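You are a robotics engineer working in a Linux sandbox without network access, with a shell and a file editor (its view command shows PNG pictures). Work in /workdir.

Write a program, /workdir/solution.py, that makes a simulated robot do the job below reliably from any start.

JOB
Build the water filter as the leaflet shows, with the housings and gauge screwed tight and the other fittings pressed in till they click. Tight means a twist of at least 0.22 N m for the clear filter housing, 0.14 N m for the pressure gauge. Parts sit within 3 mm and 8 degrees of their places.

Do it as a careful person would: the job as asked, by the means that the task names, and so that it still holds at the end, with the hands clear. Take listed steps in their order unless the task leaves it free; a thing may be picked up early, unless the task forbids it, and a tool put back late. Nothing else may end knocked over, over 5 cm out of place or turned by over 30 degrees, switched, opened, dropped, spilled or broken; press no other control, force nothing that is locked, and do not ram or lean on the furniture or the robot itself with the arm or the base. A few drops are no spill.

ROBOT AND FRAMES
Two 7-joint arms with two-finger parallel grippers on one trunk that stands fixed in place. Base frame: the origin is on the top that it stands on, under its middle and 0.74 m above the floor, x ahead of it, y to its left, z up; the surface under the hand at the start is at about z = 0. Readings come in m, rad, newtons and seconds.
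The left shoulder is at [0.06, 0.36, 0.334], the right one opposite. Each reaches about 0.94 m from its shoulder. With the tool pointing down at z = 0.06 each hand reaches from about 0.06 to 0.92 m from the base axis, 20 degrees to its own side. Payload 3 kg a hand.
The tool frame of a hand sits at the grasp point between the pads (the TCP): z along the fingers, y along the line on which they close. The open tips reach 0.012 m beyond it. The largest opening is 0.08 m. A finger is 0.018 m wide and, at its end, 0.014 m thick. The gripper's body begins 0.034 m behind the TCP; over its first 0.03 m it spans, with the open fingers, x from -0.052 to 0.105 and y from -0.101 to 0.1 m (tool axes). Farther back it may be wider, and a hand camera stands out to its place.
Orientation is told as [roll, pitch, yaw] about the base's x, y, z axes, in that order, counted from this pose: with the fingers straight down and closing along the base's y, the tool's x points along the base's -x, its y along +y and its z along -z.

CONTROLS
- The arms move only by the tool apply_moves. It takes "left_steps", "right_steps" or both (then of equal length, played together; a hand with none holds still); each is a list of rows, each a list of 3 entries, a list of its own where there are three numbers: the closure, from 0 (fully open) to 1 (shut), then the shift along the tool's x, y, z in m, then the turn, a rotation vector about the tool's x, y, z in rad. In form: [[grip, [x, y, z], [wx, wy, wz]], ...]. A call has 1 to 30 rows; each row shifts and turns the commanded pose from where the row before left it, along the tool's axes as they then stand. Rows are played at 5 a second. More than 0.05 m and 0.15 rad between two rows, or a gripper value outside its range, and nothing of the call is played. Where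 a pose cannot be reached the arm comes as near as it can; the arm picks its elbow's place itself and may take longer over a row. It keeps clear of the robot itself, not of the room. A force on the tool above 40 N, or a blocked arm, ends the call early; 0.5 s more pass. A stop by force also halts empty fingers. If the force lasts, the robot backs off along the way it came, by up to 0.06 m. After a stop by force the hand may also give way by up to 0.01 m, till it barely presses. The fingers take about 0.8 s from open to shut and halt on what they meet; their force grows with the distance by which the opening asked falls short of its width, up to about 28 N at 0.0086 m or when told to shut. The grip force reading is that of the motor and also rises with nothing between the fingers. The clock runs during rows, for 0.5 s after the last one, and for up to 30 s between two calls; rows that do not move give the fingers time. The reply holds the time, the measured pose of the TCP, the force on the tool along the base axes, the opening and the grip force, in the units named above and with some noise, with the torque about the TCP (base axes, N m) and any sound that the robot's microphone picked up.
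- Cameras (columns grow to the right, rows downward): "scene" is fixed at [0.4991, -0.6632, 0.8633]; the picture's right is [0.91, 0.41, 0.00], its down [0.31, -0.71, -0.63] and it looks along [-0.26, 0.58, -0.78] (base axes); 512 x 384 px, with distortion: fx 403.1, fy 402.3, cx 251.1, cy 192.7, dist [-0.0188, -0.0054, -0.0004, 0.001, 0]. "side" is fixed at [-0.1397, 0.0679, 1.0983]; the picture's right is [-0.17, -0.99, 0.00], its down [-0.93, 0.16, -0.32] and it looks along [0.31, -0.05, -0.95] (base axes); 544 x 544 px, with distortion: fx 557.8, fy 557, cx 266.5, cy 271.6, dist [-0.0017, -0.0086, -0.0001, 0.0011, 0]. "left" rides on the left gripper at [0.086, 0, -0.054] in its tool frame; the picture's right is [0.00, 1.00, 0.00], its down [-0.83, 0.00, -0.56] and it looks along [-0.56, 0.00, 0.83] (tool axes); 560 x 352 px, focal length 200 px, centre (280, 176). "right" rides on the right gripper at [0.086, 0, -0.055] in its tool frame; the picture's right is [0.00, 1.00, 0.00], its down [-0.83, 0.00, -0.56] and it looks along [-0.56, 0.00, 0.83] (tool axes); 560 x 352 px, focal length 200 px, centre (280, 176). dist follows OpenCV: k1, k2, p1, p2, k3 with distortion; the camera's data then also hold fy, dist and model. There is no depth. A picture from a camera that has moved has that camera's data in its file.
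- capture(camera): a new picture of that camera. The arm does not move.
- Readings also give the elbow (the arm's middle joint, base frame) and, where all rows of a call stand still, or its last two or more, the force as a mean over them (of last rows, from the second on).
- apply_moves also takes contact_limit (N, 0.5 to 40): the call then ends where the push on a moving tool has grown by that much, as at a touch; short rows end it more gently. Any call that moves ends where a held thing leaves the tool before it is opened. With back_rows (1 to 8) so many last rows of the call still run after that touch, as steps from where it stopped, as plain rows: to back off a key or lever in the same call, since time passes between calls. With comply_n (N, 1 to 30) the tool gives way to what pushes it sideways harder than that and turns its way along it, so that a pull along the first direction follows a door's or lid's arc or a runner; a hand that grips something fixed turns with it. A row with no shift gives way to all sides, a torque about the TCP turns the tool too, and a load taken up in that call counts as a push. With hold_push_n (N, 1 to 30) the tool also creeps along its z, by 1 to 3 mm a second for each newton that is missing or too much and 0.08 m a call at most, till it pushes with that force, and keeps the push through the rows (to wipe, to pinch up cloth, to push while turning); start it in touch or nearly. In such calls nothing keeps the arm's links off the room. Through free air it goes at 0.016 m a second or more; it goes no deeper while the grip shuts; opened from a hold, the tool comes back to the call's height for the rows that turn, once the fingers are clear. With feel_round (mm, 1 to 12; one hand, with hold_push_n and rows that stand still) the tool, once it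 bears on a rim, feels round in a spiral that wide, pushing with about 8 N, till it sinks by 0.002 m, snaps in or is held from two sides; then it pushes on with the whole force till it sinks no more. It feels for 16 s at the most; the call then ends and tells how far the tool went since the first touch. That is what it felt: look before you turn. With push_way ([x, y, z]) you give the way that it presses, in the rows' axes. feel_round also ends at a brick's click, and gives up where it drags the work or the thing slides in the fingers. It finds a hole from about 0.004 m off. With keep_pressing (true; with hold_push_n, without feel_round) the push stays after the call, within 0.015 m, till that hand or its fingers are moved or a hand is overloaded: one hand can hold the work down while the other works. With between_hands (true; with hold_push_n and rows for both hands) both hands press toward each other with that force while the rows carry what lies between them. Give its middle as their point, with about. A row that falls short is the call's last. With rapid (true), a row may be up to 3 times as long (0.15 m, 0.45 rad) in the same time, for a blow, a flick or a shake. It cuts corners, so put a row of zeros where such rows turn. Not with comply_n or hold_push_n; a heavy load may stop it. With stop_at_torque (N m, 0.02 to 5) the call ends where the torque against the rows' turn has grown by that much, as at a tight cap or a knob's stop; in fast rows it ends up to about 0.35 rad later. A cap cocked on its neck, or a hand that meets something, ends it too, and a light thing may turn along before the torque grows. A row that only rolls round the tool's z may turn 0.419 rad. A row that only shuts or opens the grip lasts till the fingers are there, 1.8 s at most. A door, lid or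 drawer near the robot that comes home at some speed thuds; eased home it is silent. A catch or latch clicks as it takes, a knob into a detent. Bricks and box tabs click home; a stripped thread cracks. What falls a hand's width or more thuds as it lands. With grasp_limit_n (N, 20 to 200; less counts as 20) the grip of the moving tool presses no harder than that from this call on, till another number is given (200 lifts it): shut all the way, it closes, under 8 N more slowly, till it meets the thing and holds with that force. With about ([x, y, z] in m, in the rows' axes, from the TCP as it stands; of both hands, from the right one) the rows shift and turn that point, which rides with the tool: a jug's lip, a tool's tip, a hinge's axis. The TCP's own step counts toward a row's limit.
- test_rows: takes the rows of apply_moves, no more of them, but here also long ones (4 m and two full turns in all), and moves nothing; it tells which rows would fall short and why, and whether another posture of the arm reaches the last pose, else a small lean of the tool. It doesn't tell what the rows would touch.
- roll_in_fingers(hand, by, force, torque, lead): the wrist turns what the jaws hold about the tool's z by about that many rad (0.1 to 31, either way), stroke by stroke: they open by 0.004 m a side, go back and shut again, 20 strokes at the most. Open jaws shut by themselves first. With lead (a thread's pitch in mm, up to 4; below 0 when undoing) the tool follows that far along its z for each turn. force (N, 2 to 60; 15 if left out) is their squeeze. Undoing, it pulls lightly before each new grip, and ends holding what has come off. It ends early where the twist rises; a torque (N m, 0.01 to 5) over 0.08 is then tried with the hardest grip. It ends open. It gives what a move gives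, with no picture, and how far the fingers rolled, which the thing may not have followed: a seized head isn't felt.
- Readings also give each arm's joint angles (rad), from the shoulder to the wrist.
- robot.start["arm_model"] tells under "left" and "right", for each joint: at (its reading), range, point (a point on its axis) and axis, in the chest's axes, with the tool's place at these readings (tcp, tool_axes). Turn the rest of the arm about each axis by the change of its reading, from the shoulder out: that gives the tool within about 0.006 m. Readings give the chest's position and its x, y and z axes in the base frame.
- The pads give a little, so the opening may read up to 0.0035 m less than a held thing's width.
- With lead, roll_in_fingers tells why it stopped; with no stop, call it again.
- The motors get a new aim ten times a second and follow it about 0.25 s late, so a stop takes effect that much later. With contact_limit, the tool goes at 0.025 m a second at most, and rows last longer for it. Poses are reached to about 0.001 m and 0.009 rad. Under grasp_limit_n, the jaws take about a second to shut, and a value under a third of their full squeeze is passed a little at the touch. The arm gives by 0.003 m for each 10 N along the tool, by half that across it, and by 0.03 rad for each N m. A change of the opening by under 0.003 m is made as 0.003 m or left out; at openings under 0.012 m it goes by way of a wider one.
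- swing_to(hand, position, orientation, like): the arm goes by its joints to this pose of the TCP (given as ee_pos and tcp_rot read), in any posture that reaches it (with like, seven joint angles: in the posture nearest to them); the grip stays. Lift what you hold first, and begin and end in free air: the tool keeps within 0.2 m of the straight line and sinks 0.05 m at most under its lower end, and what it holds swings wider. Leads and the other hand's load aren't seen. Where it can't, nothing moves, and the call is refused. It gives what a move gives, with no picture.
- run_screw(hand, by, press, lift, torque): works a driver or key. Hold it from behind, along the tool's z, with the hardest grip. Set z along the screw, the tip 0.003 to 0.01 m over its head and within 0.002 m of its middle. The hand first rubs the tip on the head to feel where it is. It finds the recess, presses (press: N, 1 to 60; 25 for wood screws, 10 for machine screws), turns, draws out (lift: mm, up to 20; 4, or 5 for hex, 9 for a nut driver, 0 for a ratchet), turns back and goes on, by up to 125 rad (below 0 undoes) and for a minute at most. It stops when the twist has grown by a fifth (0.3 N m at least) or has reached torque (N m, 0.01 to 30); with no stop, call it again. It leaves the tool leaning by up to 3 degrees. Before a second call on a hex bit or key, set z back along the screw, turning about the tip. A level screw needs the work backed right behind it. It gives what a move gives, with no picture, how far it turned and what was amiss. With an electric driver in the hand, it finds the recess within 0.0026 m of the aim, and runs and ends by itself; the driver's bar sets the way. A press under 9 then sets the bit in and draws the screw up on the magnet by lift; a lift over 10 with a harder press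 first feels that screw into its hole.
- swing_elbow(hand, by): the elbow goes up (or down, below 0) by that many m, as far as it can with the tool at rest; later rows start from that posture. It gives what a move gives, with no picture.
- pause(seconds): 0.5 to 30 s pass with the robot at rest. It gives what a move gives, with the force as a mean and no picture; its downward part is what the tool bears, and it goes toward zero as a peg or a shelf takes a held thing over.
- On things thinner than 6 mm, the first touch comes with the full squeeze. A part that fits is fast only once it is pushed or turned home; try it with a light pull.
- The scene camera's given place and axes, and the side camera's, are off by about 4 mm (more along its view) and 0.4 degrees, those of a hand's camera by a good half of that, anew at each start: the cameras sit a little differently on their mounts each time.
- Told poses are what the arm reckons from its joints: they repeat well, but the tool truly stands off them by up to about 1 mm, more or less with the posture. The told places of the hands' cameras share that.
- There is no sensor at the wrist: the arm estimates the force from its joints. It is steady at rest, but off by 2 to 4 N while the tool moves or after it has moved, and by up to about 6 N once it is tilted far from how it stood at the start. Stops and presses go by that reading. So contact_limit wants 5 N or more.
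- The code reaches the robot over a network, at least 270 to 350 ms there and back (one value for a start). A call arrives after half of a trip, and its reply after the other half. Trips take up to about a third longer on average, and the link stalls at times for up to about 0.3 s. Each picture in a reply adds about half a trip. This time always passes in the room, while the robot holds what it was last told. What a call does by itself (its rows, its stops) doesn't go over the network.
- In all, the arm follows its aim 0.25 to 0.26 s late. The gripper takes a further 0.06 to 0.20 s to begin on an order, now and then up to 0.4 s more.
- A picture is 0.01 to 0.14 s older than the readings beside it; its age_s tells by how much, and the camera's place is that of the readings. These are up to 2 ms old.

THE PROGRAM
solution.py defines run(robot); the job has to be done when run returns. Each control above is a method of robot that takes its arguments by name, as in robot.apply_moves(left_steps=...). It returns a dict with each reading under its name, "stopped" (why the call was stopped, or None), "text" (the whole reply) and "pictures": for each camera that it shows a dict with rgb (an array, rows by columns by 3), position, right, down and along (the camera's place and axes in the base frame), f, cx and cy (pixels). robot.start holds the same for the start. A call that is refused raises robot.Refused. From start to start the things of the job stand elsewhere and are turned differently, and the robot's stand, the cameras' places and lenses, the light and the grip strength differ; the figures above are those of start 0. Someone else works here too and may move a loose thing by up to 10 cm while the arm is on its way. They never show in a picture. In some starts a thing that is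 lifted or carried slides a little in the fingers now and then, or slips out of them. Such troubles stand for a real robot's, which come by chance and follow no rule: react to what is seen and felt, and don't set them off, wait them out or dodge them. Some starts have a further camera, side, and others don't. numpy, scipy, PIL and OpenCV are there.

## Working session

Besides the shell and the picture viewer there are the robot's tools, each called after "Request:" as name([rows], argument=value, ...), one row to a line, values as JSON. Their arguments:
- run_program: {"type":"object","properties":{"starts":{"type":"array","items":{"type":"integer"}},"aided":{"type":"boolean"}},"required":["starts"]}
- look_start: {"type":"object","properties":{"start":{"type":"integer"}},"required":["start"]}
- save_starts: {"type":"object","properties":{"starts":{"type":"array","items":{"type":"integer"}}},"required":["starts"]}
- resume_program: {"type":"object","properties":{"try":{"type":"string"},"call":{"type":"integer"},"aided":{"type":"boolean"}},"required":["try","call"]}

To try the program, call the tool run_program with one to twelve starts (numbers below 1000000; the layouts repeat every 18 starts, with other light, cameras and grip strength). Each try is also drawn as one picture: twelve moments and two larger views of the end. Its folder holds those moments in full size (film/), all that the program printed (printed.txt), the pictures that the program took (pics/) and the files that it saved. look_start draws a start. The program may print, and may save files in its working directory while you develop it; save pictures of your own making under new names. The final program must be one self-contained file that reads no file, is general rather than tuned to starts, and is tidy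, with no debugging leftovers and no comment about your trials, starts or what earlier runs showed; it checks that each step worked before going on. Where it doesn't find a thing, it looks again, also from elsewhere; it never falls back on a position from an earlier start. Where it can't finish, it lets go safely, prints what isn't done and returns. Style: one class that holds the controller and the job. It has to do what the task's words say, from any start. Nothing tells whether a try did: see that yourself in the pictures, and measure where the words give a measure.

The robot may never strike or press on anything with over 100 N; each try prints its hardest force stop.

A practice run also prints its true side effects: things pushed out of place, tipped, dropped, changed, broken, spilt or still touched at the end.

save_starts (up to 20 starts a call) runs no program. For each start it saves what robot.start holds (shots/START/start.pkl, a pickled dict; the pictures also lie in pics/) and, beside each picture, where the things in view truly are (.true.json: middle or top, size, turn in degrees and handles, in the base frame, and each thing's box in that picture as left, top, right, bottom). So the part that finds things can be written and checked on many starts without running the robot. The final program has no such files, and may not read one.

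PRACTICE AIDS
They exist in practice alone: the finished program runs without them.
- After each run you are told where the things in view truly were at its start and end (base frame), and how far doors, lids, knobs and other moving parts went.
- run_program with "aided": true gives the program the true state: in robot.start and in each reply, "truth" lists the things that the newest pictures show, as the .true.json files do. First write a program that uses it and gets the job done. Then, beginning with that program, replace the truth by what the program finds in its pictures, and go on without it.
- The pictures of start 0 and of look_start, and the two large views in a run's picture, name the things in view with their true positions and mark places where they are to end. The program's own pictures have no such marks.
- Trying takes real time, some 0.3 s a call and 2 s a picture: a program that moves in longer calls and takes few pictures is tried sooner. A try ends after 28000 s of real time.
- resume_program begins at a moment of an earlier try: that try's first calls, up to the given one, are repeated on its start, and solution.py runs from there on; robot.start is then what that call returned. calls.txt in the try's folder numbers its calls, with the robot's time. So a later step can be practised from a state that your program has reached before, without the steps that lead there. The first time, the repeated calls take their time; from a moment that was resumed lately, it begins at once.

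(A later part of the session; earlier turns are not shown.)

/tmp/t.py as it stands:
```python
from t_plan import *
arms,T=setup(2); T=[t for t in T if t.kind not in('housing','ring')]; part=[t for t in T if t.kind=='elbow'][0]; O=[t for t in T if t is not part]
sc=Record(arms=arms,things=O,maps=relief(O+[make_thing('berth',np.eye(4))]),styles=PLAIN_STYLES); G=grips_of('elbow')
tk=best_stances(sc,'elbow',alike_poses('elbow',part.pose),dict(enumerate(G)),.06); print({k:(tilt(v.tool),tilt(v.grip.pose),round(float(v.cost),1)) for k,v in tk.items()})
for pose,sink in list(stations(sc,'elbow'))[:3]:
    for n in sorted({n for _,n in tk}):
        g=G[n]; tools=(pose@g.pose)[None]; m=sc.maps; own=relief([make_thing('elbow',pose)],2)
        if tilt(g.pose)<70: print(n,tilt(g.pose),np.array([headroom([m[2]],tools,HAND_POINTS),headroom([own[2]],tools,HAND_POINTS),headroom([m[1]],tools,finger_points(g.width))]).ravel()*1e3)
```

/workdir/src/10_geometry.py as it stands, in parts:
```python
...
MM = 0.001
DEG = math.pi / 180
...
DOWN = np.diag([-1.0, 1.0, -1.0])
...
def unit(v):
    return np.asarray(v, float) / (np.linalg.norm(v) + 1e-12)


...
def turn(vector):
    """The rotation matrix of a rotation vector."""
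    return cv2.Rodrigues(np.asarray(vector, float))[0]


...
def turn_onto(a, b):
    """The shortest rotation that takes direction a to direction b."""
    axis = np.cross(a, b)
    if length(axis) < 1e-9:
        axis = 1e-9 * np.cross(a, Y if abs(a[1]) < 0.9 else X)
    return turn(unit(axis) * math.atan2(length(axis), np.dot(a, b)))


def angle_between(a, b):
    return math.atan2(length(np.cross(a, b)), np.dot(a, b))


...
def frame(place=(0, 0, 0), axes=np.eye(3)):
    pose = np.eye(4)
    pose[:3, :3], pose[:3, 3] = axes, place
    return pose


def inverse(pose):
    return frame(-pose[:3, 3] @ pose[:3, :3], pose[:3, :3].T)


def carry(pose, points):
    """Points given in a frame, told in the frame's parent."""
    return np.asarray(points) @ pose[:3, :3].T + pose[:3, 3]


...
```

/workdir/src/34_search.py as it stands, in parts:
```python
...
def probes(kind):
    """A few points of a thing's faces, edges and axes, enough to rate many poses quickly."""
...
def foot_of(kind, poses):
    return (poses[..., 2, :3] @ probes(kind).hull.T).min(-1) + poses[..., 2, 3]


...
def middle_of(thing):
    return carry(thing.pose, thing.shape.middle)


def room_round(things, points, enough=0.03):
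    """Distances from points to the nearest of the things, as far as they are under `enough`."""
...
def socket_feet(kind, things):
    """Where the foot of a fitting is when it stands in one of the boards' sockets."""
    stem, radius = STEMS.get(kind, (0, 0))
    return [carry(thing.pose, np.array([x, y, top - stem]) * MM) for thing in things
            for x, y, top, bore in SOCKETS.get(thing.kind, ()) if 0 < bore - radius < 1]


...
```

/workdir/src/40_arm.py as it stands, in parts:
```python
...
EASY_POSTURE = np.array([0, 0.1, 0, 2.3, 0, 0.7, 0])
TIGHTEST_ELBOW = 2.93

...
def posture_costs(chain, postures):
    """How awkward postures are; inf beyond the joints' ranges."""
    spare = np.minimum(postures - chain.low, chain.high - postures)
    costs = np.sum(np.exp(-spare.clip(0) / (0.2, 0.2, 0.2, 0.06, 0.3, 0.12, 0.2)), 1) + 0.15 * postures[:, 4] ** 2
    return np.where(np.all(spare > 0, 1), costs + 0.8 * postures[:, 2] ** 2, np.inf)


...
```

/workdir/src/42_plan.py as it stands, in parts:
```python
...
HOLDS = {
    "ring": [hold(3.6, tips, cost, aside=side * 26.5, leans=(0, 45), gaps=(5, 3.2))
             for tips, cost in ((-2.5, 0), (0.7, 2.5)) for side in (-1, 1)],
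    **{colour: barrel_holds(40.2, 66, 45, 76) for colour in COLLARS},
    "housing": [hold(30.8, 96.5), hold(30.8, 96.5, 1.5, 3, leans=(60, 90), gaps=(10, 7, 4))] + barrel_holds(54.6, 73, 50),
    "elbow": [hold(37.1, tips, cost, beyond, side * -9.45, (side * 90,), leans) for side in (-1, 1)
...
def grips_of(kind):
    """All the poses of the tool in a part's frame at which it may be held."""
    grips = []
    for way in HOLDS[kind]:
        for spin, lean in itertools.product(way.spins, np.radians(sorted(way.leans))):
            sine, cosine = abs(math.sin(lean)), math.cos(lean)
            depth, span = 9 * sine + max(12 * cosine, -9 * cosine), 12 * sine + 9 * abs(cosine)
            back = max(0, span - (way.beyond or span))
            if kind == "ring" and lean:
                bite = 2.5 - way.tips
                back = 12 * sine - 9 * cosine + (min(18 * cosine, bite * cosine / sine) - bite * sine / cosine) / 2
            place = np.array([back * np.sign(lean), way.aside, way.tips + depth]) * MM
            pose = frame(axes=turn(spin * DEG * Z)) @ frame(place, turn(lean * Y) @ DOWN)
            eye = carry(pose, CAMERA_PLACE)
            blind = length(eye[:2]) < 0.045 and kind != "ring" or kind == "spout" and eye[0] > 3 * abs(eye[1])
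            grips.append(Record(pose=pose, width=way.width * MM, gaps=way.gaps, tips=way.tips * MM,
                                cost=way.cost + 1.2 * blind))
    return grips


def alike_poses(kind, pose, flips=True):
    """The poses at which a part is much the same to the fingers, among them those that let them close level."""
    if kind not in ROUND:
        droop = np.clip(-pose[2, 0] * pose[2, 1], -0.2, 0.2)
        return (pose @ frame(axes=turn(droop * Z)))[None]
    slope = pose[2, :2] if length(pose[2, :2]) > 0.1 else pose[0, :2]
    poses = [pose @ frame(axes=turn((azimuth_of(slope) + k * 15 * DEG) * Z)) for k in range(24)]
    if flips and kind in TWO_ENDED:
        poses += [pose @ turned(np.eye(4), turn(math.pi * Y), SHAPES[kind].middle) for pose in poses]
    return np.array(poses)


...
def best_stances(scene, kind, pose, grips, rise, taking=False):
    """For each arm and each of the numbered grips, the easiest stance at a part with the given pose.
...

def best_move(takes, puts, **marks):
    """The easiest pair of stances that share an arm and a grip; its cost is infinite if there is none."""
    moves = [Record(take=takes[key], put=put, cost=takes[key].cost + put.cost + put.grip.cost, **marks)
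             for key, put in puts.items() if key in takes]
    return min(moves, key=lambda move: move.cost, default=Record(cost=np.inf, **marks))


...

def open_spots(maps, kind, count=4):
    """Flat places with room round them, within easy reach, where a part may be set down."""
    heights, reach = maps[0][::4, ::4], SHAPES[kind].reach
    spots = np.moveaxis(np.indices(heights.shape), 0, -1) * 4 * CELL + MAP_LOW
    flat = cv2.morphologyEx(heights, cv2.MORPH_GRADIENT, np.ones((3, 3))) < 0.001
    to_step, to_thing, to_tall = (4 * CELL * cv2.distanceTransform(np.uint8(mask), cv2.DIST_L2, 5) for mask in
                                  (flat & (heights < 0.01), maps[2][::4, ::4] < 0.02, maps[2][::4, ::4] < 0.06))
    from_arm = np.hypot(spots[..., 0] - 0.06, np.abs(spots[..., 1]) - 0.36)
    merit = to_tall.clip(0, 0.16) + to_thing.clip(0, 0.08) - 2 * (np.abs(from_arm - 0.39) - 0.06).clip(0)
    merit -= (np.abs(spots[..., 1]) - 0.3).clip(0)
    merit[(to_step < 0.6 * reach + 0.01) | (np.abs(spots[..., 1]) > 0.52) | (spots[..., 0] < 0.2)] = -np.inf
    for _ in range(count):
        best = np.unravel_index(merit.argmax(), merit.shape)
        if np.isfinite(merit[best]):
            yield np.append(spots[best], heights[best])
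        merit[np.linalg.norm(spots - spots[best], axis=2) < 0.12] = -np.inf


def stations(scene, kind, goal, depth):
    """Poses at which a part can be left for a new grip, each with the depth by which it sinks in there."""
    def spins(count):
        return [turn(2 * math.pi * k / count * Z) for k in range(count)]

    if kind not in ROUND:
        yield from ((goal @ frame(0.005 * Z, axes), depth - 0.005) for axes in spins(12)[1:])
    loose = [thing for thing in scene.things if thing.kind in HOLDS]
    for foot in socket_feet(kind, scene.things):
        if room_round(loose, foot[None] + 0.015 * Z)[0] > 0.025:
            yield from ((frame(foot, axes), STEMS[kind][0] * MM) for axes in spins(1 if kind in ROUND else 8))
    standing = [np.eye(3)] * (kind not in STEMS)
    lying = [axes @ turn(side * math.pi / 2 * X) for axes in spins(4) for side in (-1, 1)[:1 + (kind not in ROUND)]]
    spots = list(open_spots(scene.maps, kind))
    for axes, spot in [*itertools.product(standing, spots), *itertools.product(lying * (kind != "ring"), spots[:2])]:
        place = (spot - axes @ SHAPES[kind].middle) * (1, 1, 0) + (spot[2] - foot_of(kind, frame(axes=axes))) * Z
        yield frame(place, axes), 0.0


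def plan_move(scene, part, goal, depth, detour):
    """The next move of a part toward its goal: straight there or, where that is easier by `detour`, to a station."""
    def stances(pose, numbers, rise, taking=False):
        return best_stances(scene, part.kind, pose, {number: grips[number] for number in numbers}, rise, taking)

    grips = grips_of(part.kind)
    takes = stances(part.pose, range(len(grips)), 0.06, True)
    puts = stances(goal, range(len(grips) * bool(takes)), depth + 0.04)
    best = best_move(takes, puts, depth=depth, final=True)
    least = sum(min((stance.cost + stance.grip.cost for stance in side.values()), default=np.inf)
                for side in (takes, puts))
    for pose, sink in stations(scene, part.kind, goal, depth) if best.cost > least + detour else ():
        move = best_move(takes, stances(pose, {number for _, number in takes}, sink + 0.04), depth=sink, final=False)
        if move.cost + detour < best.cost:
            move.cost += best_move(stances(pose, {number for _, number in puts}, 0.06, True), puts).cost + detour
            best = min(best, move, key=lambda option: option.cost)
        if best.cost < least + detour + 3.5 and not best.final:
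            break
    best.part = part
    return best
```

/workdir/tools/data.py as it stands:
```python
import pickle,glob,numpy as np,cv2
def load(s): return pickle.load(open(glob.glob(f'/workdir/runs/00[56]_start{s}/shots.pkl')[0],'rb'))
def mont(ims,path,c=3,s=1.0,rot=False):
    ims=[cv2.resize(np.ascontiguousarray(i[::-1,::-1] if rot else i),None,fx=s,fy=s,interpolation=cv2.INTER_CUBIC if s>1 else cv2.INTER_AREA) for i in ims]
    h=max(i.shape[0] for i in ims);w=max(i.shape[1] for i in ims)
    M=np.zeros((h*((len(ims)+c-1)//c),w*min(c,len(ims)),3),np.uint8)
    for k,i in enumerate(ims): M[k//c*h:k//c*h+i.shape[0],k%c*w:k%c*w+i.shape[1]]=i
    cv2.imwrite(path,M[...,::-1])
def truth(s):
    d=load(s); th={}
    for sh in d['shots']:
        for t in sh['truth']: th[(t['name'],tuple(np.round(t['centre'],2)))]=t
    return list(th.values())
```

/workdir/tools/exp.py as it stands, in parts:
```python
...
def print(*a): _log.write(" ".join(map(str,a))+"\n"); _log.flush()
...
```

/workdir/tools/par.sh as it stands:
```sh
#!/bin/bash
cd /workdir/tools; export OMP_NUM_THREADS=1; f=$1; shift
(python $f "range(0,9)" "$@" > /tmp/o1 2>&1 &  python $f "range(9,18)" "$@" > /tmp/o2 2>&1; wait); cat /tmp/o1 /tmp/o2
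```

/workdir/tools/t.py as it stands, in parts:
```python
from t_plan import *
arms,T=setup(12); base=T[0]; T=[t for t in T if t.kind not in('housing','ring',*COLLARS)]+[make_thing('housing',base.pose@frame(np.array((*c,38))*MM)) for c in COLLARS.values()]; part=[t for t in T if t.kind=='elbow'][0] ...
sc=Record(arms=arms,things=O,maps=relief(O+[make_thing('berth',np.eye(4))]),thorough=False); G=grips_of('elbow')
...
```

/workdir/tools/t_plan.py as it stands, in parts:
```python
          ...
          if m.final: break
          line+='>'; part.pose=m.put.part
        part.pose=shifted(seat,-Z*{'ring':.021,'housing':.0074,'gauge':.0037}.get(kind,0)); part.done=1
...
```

```bash
cd /workdir/tools && export OMP_NUM_THREADS=1; python t.py | tail -19 | head -16; sed -i 's/setup(12)/setup(10)/' t.py; head -10 t.py > t2.py; python t2.py; rm t2.py
```

```text
8 31 60 1.2 [ -0.71   7.29 -13.65 -15.95   2.57] [inf]
20 49 42 1.5 [-25.76 -17.77   0.34  -6.43  10.47] [inf]
21 43 48 1.5 [-14.94  -6.95  -0.83  -6.94  10.45] [inf]
22 37 54 1.5 [-3.93  4.06 -2.11 -7.5  10.44] [inf]
23 31 60 1.5 [ 7.15 15.14 -3.5  -6.95 10.42] [inf]
24 25 66 1.5 [18.18 26.17 -4.97 -7.79 10.41] [inf]
25 19 72 1.5 [29.04 34.07 -6.51 -8.68 10.4 ] [inf]
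26 13 78 1.5 [37.89 31.47 -8.1  -9.59 10.4 ] [inf]
27 7 84 0.3 [ 37.51  30.93  -9.73 -10.52  10.39] [inf]
28 1 90 0.3 [ 34.51  29.88 -11.38 -11.46  10.39] [inf]
36 46 45 3.2 [-17.38  -9.39   2.77  -3.68  13.46] [inf]
37 31 60 3.2 [10.15 18.14 -0.5  -3.95 13.42] [inf]
38 16 75 3.2 [37.37 34.55 -4.3  -6.13 13.4 ] [inf]
39 1 90 2.0 [37.51 32.88 -8.38 -8.46 13.39] [inf]
40 14 105 2.0 [38.81 32.73 -2.31 -8.42 13.56] [inf]
41 29 120 2.0 [32.46 25.66  4.34 -6.65 13.49] [inf]
{('left', 22): (34, 54, 7.7, 1.5), ('left', 23): (28, 60, 3.5, 1.5), ('left', 24): (22, 66, 3.4, 1.5), ('left', 37): (28, 60, 3.5, 3.2), ('left', 56): (22, 66, 3.3, 0.3), ('left', 57): (28, 60, 3.5, 0.3), ('left', 58): (34, 54, 7.7, 0.3), ('left', 59): (40, 48, 7.9, 0.3), ('left', 77): (28, 60, 3.5, 2.0)}
--
22 54 [53.96 59.24 15.23] [1.44] [array([0.33]), array([0.09])]
23 60 [40.64 51.96 15.05] [1.78] [array([0.35]), array([0.12])]
24 66 [23.85 44.79 14.85] [2.95] [array([0.51]), array([0.29])]
56 66 [-8.45 -0.45 14.85] [inf] [array([0.53]), array([0.45])]
57 60 [ 4.1  12.1  15.05] [8.58] [array([0.37]), array([0.29])]
58 54 [16.21 24.21 15.23] [1.44] [array([0.34]), array([0.26])]
59 48 [26.78 34.78 15.41] [1.14] [array([0.33]), array([0.25])]
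--
22 54 [59.24 59.24 15.23] [1.44] [array([2.04]), array([0.15])]
23 60 [50.9  51.96 15.05] [1.78] [array([2.07]), array([0.16])]
24 66 [42.43 44.79 14.  ] [2.15] [array([2.07]), array([0.17])]
56 66 [-8.45 -0.45 14.  ] [inf] [array([2.17]), array([inf])]
57 60 [ 4.1  12.1  15.05] [8.58] [array([2.16]), array([inf])]
58 54 [16.21 24.21 15.23] [1.44] [array([2.11]), array([inf])]
59 48 [26.78 34.78 15.41] [1.14] [array([2.01]), array([inf])]
--
22 54 [-62.51  59.24  14.  ] [inf] [array([0.73]), array([0.57])]
23 60 [-68.21  51.96  14.  ] [inf] [array([0.74]), array([0.63])]
24 66 [-74.13  44.79  14.  ] [inf] [array([0.75]), array([0.7])]
56 66 [-74.13  -0.45  14.  ] [inf] [array([1.39]), array([1.44])]
57 60 [-68.21  12.1   14.  ] [inf] [array([1.65]), array([inf])]
58 54 [-62.51  24.21  14.  ] [inf] [array([inf]), array([inf])]
59 48 [-57.08  34.78  15.67] [inf] [array([inf]), array([inf])]
```

```bash
cd /workdir && python - <<'EOF'
p='/workdir/src/42_plan.py'; s=open(p).read()
i=s.index('def stations(')
s=s[:i]+'''def spins(count):
    return [turn(2 * math.pi * k / count * Z) for k in range(count)]


def stations(scene, part):
    """Poses at which a part can be left for a new grip, each with the depth by which it sinks in there."""
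    kind, axes = part.kind, part.pose[:3, :3]
    loose = [thing for thing in scene.things if thing.kind in HOLDS]
    for foot in socket_feet(kind, scene.things):
        if room_round(loose, foot[None] + 0.015 * Z)[0] > 0.025:
            yield from ((frame(foot, spin), STEMS[kind][0] * MM) for spin in spins(1 if kind in ROUND else 6))
    if abs(axes[2, 2]) < 0.55:
        axes = turn_onto(axes[:, 2], unit(axes[:, 2] * (1, 1, 0))) @ axes
    standing, lying = [np.eye(3)] * (kind not in STEMS), [spin @ axes for spin in spins(4) if abs(axes[2, 2]) < 0.9]
    spots = list(open_spots(scene.maps, kind, middle_of(part)))
    for axes, spot in [*itertools.product(standing, spots), *itertools.product(lying, spots[:2])]:
        place = (spot - axes @ part.shape.middle) * (1, 1, 0) + (spot[2] - foot_of(kind, frame(axes=axes))) * Z
        yield frame(place, axes), 0.0


def plan_move(scene, part, goal, depth, detour, takes=None):
    """The next move of a part toward its goal: straight there or, where that is easier by `detour`, to a station.

    A part that is not round may also wait loosely in its goal, turned another way. With no goal, it is put aside.
    """
    def stances(pose, sink, keys, final=False):
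        found = best_stances(scene, part.kind, pose, {number: grips[number] for _, number in keys}, sink + 0.04)
        for stance in found.values():
            stance.depth, stance.final = sink, final
        return found

    def by_way_of(pose, sink, keys, ends):
        found = stances(pose, sink, keys)
        if found and goal is not None:
            numbered = {number: grips[number] for _, number in ends}
            rest = best_move(best_stances(scene, part.kind, pose, numbered, 0.05, True), ends).cost
            for stance in found.values():
                stance.cost += rest + detour
        return found

    grips = dict(enumerate(grips_of(part.kind) + rough_grips(part)))
    takes = takes or best_stances(scene, part.kind, part.pose, grips, 0.05, True)
    grips.update({stance.number: stance.grip for stance in takes.values()})
    keys = [(None, number) for number in grips if takes]
    puts = {} if goal is None else stances(goal, depth, keys, True)
    least = sum(min((stance.cost for stance in side.values()), default=0) for side in (takes, puts)) + detour
    if part.kind not in ROUND and puts and best_move(takes, puts).cost > least + 2:
        for found in [by_way_of(goal @ frame(0.005 * Z, spin), depth - 0.005, keys, puts) for spin in spins(8)[1:]]:
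            puts.update({key: put for key, put in found.items() if key not in puts or put.cost < puts[key].cost})
    best = best_move(takes, puts)
    for pose, sink in stations(scene, part) if takes else ():
        if best.cost < least + 4:
            break
        best = min(best, best_move(takes, by_way_of(pose, sink, takes, puts)), key=lambda move: move.cost)
    best.part = part
    return best
'''
s=s.replace("def best_move(takes, puts, **marks):","def best_move(takes, puts):").replace(", **marks)",")")
s=s.replace("def open_spots(maps, kind, count=4):","def open_spots(maps, kind, old_place, count=4):")
s=s.replace('''    merit -= (np.abs(spots[..., 1]) - 0.3).clip(0)
''','''    merit -= (np.abs(spots[..., 1]) - 0.3).clip(0) + (0.1 - np.linalg.norm(spots - old_place[:2], axis=2)).clip(0)
''')
s=s.replace('''def alike_poses(''','''def rough_grips(part):
    """Grips right across a small part that does not stand, wherever two of its sides face each other."""
    grips, points = [], carry(part.pose, np.vstack([part.shape.points, probes(part.kind).hull]))
    for spin in spins(24) if part.shape.reach < 0.04 and part.pose[2, 2] < 0.9 and part.kind != "ring" else ():
        along = points @ spin[:, 1]
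        ends = np.array([points[np.abs(along - end) < MM].mean(0) for end in (along.min(), along.max())])
        tips = max(points[:, 2].min() + 0.0025, ends[:, 2].min() - 0.008)
        for lean in np.radians(range(-45, 46, 15)) if angle_between(ends[1] - ends[0], spin[:, 1]) < 20 * DEG else ():
            place = np.append(ends.mean(0)[:2], tips + 0.009 * abs(math.sin(lean)) + 0.012 * math.cos(lean))
            grips.append(Record(pose=inverse(part.pose) @ frame(place, spin @ turn(lean * Y) @ DOWN),
                                width=np.ptp(along), gaps=(8, 4), tips=0.0, cost=2.5))
    return grips


def alike_poses(''')
s=s.replace("way.cost + 1.2 * blind","way.cost + 0.8 * blind")
open(p,'w').write(s)
p='/workdir/src/40_arm.py'; s=open(p).read()
s=s.replace("ELBOW = 2.93","ELBOW = 2.96").replace("(0.2, 0.2, 0.2, 0.06, 0.3, 0.12, 0.2)), 1)","(0.2, 0.2, 0.2, 0.05, 0.3, 0.12, 0.2)), 1) * 2")
open(p,'w').write(s)
p='/workdir/tools/t_plan.py'; s=open(p).read()
s=s.replace("m.final","m.put.final").replace("line+='>';","line+='P>' if m.put.part[2,3]>.035 else 'S>' if m.put.depth else '>';")
open(p,'w').write(s)
EOF
tools/par.sh t_plan.py | sed -E 's/ [a-z]{2}:( |$)/  /g;s/ [a-z]{2}:( |$)/  /g;s/ +/ /g'
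```

```text
0 13s ri:R30/30=13*~ el:R32/60=18*~S>L36/36=3 ga:R51/0=9S>L30/30=2 kn:L8/8=9~>L45/45=4 
1 13s ho:R12/0=7~>L45/45=3 el:L47/42=9S>L30/30=3 
2 7s el:L45/45=10~S>R15/15=2 
3 13s ho:L41/60=15*~ el:L29/60=13*~S>R15/15=2 
4 12s ri:L45/45=6~ el:L26/66=24*S>L60/60=12*~ 
5 13s ho:L1/0=6~P>L30/60=3 ho:XXXXX el:L32/60=8S>L15/15=3 
6 12s ri:R0/0=6~ ri:L45/45=8~ ho:L15/90=8~ el:L54/36=11*S>R15/15=5* 
7 13s el:L5/6=12*>L30/60=10S>R15/15=2 
8 9s ho:R19/15=7~P>L45/45=2 el:L15/54=9S>R15/15=3 
9 20s el:R0/0=16*>L30/60=11*S>R15/15=3 
10 9s ho:L31/60=6 el:L28/60=11S>R30/30=2 
11 11s el:R5/0=25*>L30/60=11S>R15/15=3 
12 13s el:L32/60=14*~S>R30/30=2 
13 12s ri:L45/45=7~ el:L25/66=15*S>L30/30=5 
14 5s el:XXXXX 
15 9s el:R31/60=12S>L45/45=5 
16 9s el:L32/60=8S>R30/30=2 
17 18s ho:L2/90=6~ ho:L2/0=6~>L30/60=3 el:L28/66=13*S>R15/15=1 
```

```bash
cd /workdir && ls runs/009_start1 runs/009_start1/pics; head -5 runs/009_start1/calls.txt | cut -c1-200; df -h . | tail -1; cd tools; python - <<'EOF'
from data import *
d=load(0); 
for l in d['log'][:13]: print(str(l)[:150])
print([ (s['h'],s['read'][s['h']+'_ee_pos']) for s in d['shots']][:7])
print(d['shots'][0]['truth'][0])
EOF
grep -h "lies on" /workdir/runs/009_start1/log.txt | cut -c130-500 | head -2; grep -n "def named" -A8 measure.py
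```

```text
runs/009_start1:
calls.txt
film
film.png
log.txt
pics
printed.txt
shots.pkl
solution.py

runs/009_start1/pics:
000_left.json
000_left.png
000_right.json
000_right.png
000_scene.json
000_scene.png
000_side.json
000_side.png
010_right.json
010_right.png
013_right.json
013_right.png
017_right.json
017_right.png
019_right.json
019_right.png
022_right.json
022_right.png
025_right.json
025_right.png
031_right.json
031_right.png
1 1.3 s apply_moves
2 2.7 s apply_moves
3 3.7 s apply_moves
4 6.5 s apply_moves
5 8.3 s apply_moves
/dev/vda        252G  2.1G   80G   3% /
{'stopped': None, 'text': "time: 0.9\nleft_ee_pos: [0.4681, 0.4715, 0.37]\nleft_tcp_rot: [0.0, -0.002, 0.0]\nleft_contact_force: [-0.6, 2.8, -0.6]\nle
{'stopped': None, 'text': "time: 2.4\nleft_ee_pos: [0.3801, 0.3997, 0.3392]\nleft_tcp_rot: [0.003, -0.004, 0.0]\nleft_contact_force: [0.4, 1.7, -0.1]\
{'stopped': None, 'text': "time: 3.6\nleft_ee_pos: [0.3804, 0.3999, 0.3394]\nleft_tcp_rot: [0.0, 0.0, 0.0]\nleft_contact_force: [0.7, 1.5, -0.6]\nleft
{'stopped': None, 'text': "time: 6.3\nleft_ee_pos: [0.3804, 0.3999, 0.3394]\nleft_tcp_rot: [0.0, 0.0, 0.0]\nleft_contact_force: [0.6, 1.1, -0.5]\nleft
{'stopped': None, 'text': "time: 9.1\nleft_ee_pos: [0.3524, 0.0009, 0.225]\nleft_tcp_rot: [0.002, 0.422, -0.345]\nleft_contact_force: [-1.1, 2.4, 0.0]
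{'stopped': None, 'text': "time: 12.3\nleft_ee_pos: [0.2998, 0.0503, 0.2169]\nleft_tcp_rot: [0.0, 0.244, -1.574]\nleft_contact_force: [0.2, 1.8, 1.9]\
{'stopped': None, 'text': "time: 15.9\nleft_ee_pos: [0.3782, 0.2003, 0.241]\nleft_tcp_rot: [0.0, 0.505, 0.004]\nleft_contact_force: [0.1, 2.5, -1.6]\n
{'stopped': None, 'text': "time: 18.1\nleft_ee_pos: [0.3462, 0.3401, 0.2452]\nleft_tcp_rot: [0.0, 0.426, -0.002]\nleft_contact_force: [-1.1, 2.3, -1.6
{'stopped': None, 'text': "time: 20.4\nleft_ee_pos: [0.469, 0.4705, 0.2411]\nleft_tcp_rot: [0.0, 0.506, -0.002]\nleft_contact_force: [0.2, 1.8, -2.2]\
{'stopped': None, 'text': "time: 23.8\nleft_ee_pos: [0.4108, 0.4571, 0.2508]\nleft_tcp_rot: [0.002, 0.335, -1.396]\nleft_contact_force: [-1.4, 2.5, 1.
{'stopped': None, 'text': "time: 26.8\nleft_ee_pos: [0.4113, 0.4571, 0.2512]\nleft_tcp_rot: [0.002, 0.335, -1.396]\nleft_contact_force: [-2.5, 2.3, -0
{'stopped': None, 'text': "time: 30.0\nleft_ee_pos: [0.4112, 0.4574, 0.2511]\nleft_tcp_rot: [0.0, 0.335, -1.396]\nleft_contact_force: [-2.7, 2.2, 0.2]
{'stopped': None, 'text': "time: 33.5\nleft_ee_pos: [0.4112, 0.4573, 0.2511]\nleft_tcp_rot: [0.002, 0.335, -1.396]\nleft_contact_force: [-2.5, 2.3, 0.
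[('left', [0.3524, 0.0009, 0.225]), ('left', [0.2998, 0.0503, 0.2169]), ('left', [0.3782, 0.2003, 0.241]), ('left', [0.3462, 0.3401, 0.2452]), ('left', [0.469, 0.4705, 0.2411]), ('left', [0.4108, 0.4571, 0.2508]), ('right', [0.3531, 0.0399, 0.2259])]
{'name': 'filter base', 'centre': [0.212, -0.034, 0.029], 'size': [0.29, 0.14, 0.058], 'yaw': -5.0, 'tilt': 0, 'foot_top_z': [0.0, 0.058]}
40:def named(ts,n): return [t for t in ts if n in t['name']]
41-FLAT=np.array([.01,.01,1e-5,1e-5,1e-5,.05])
```

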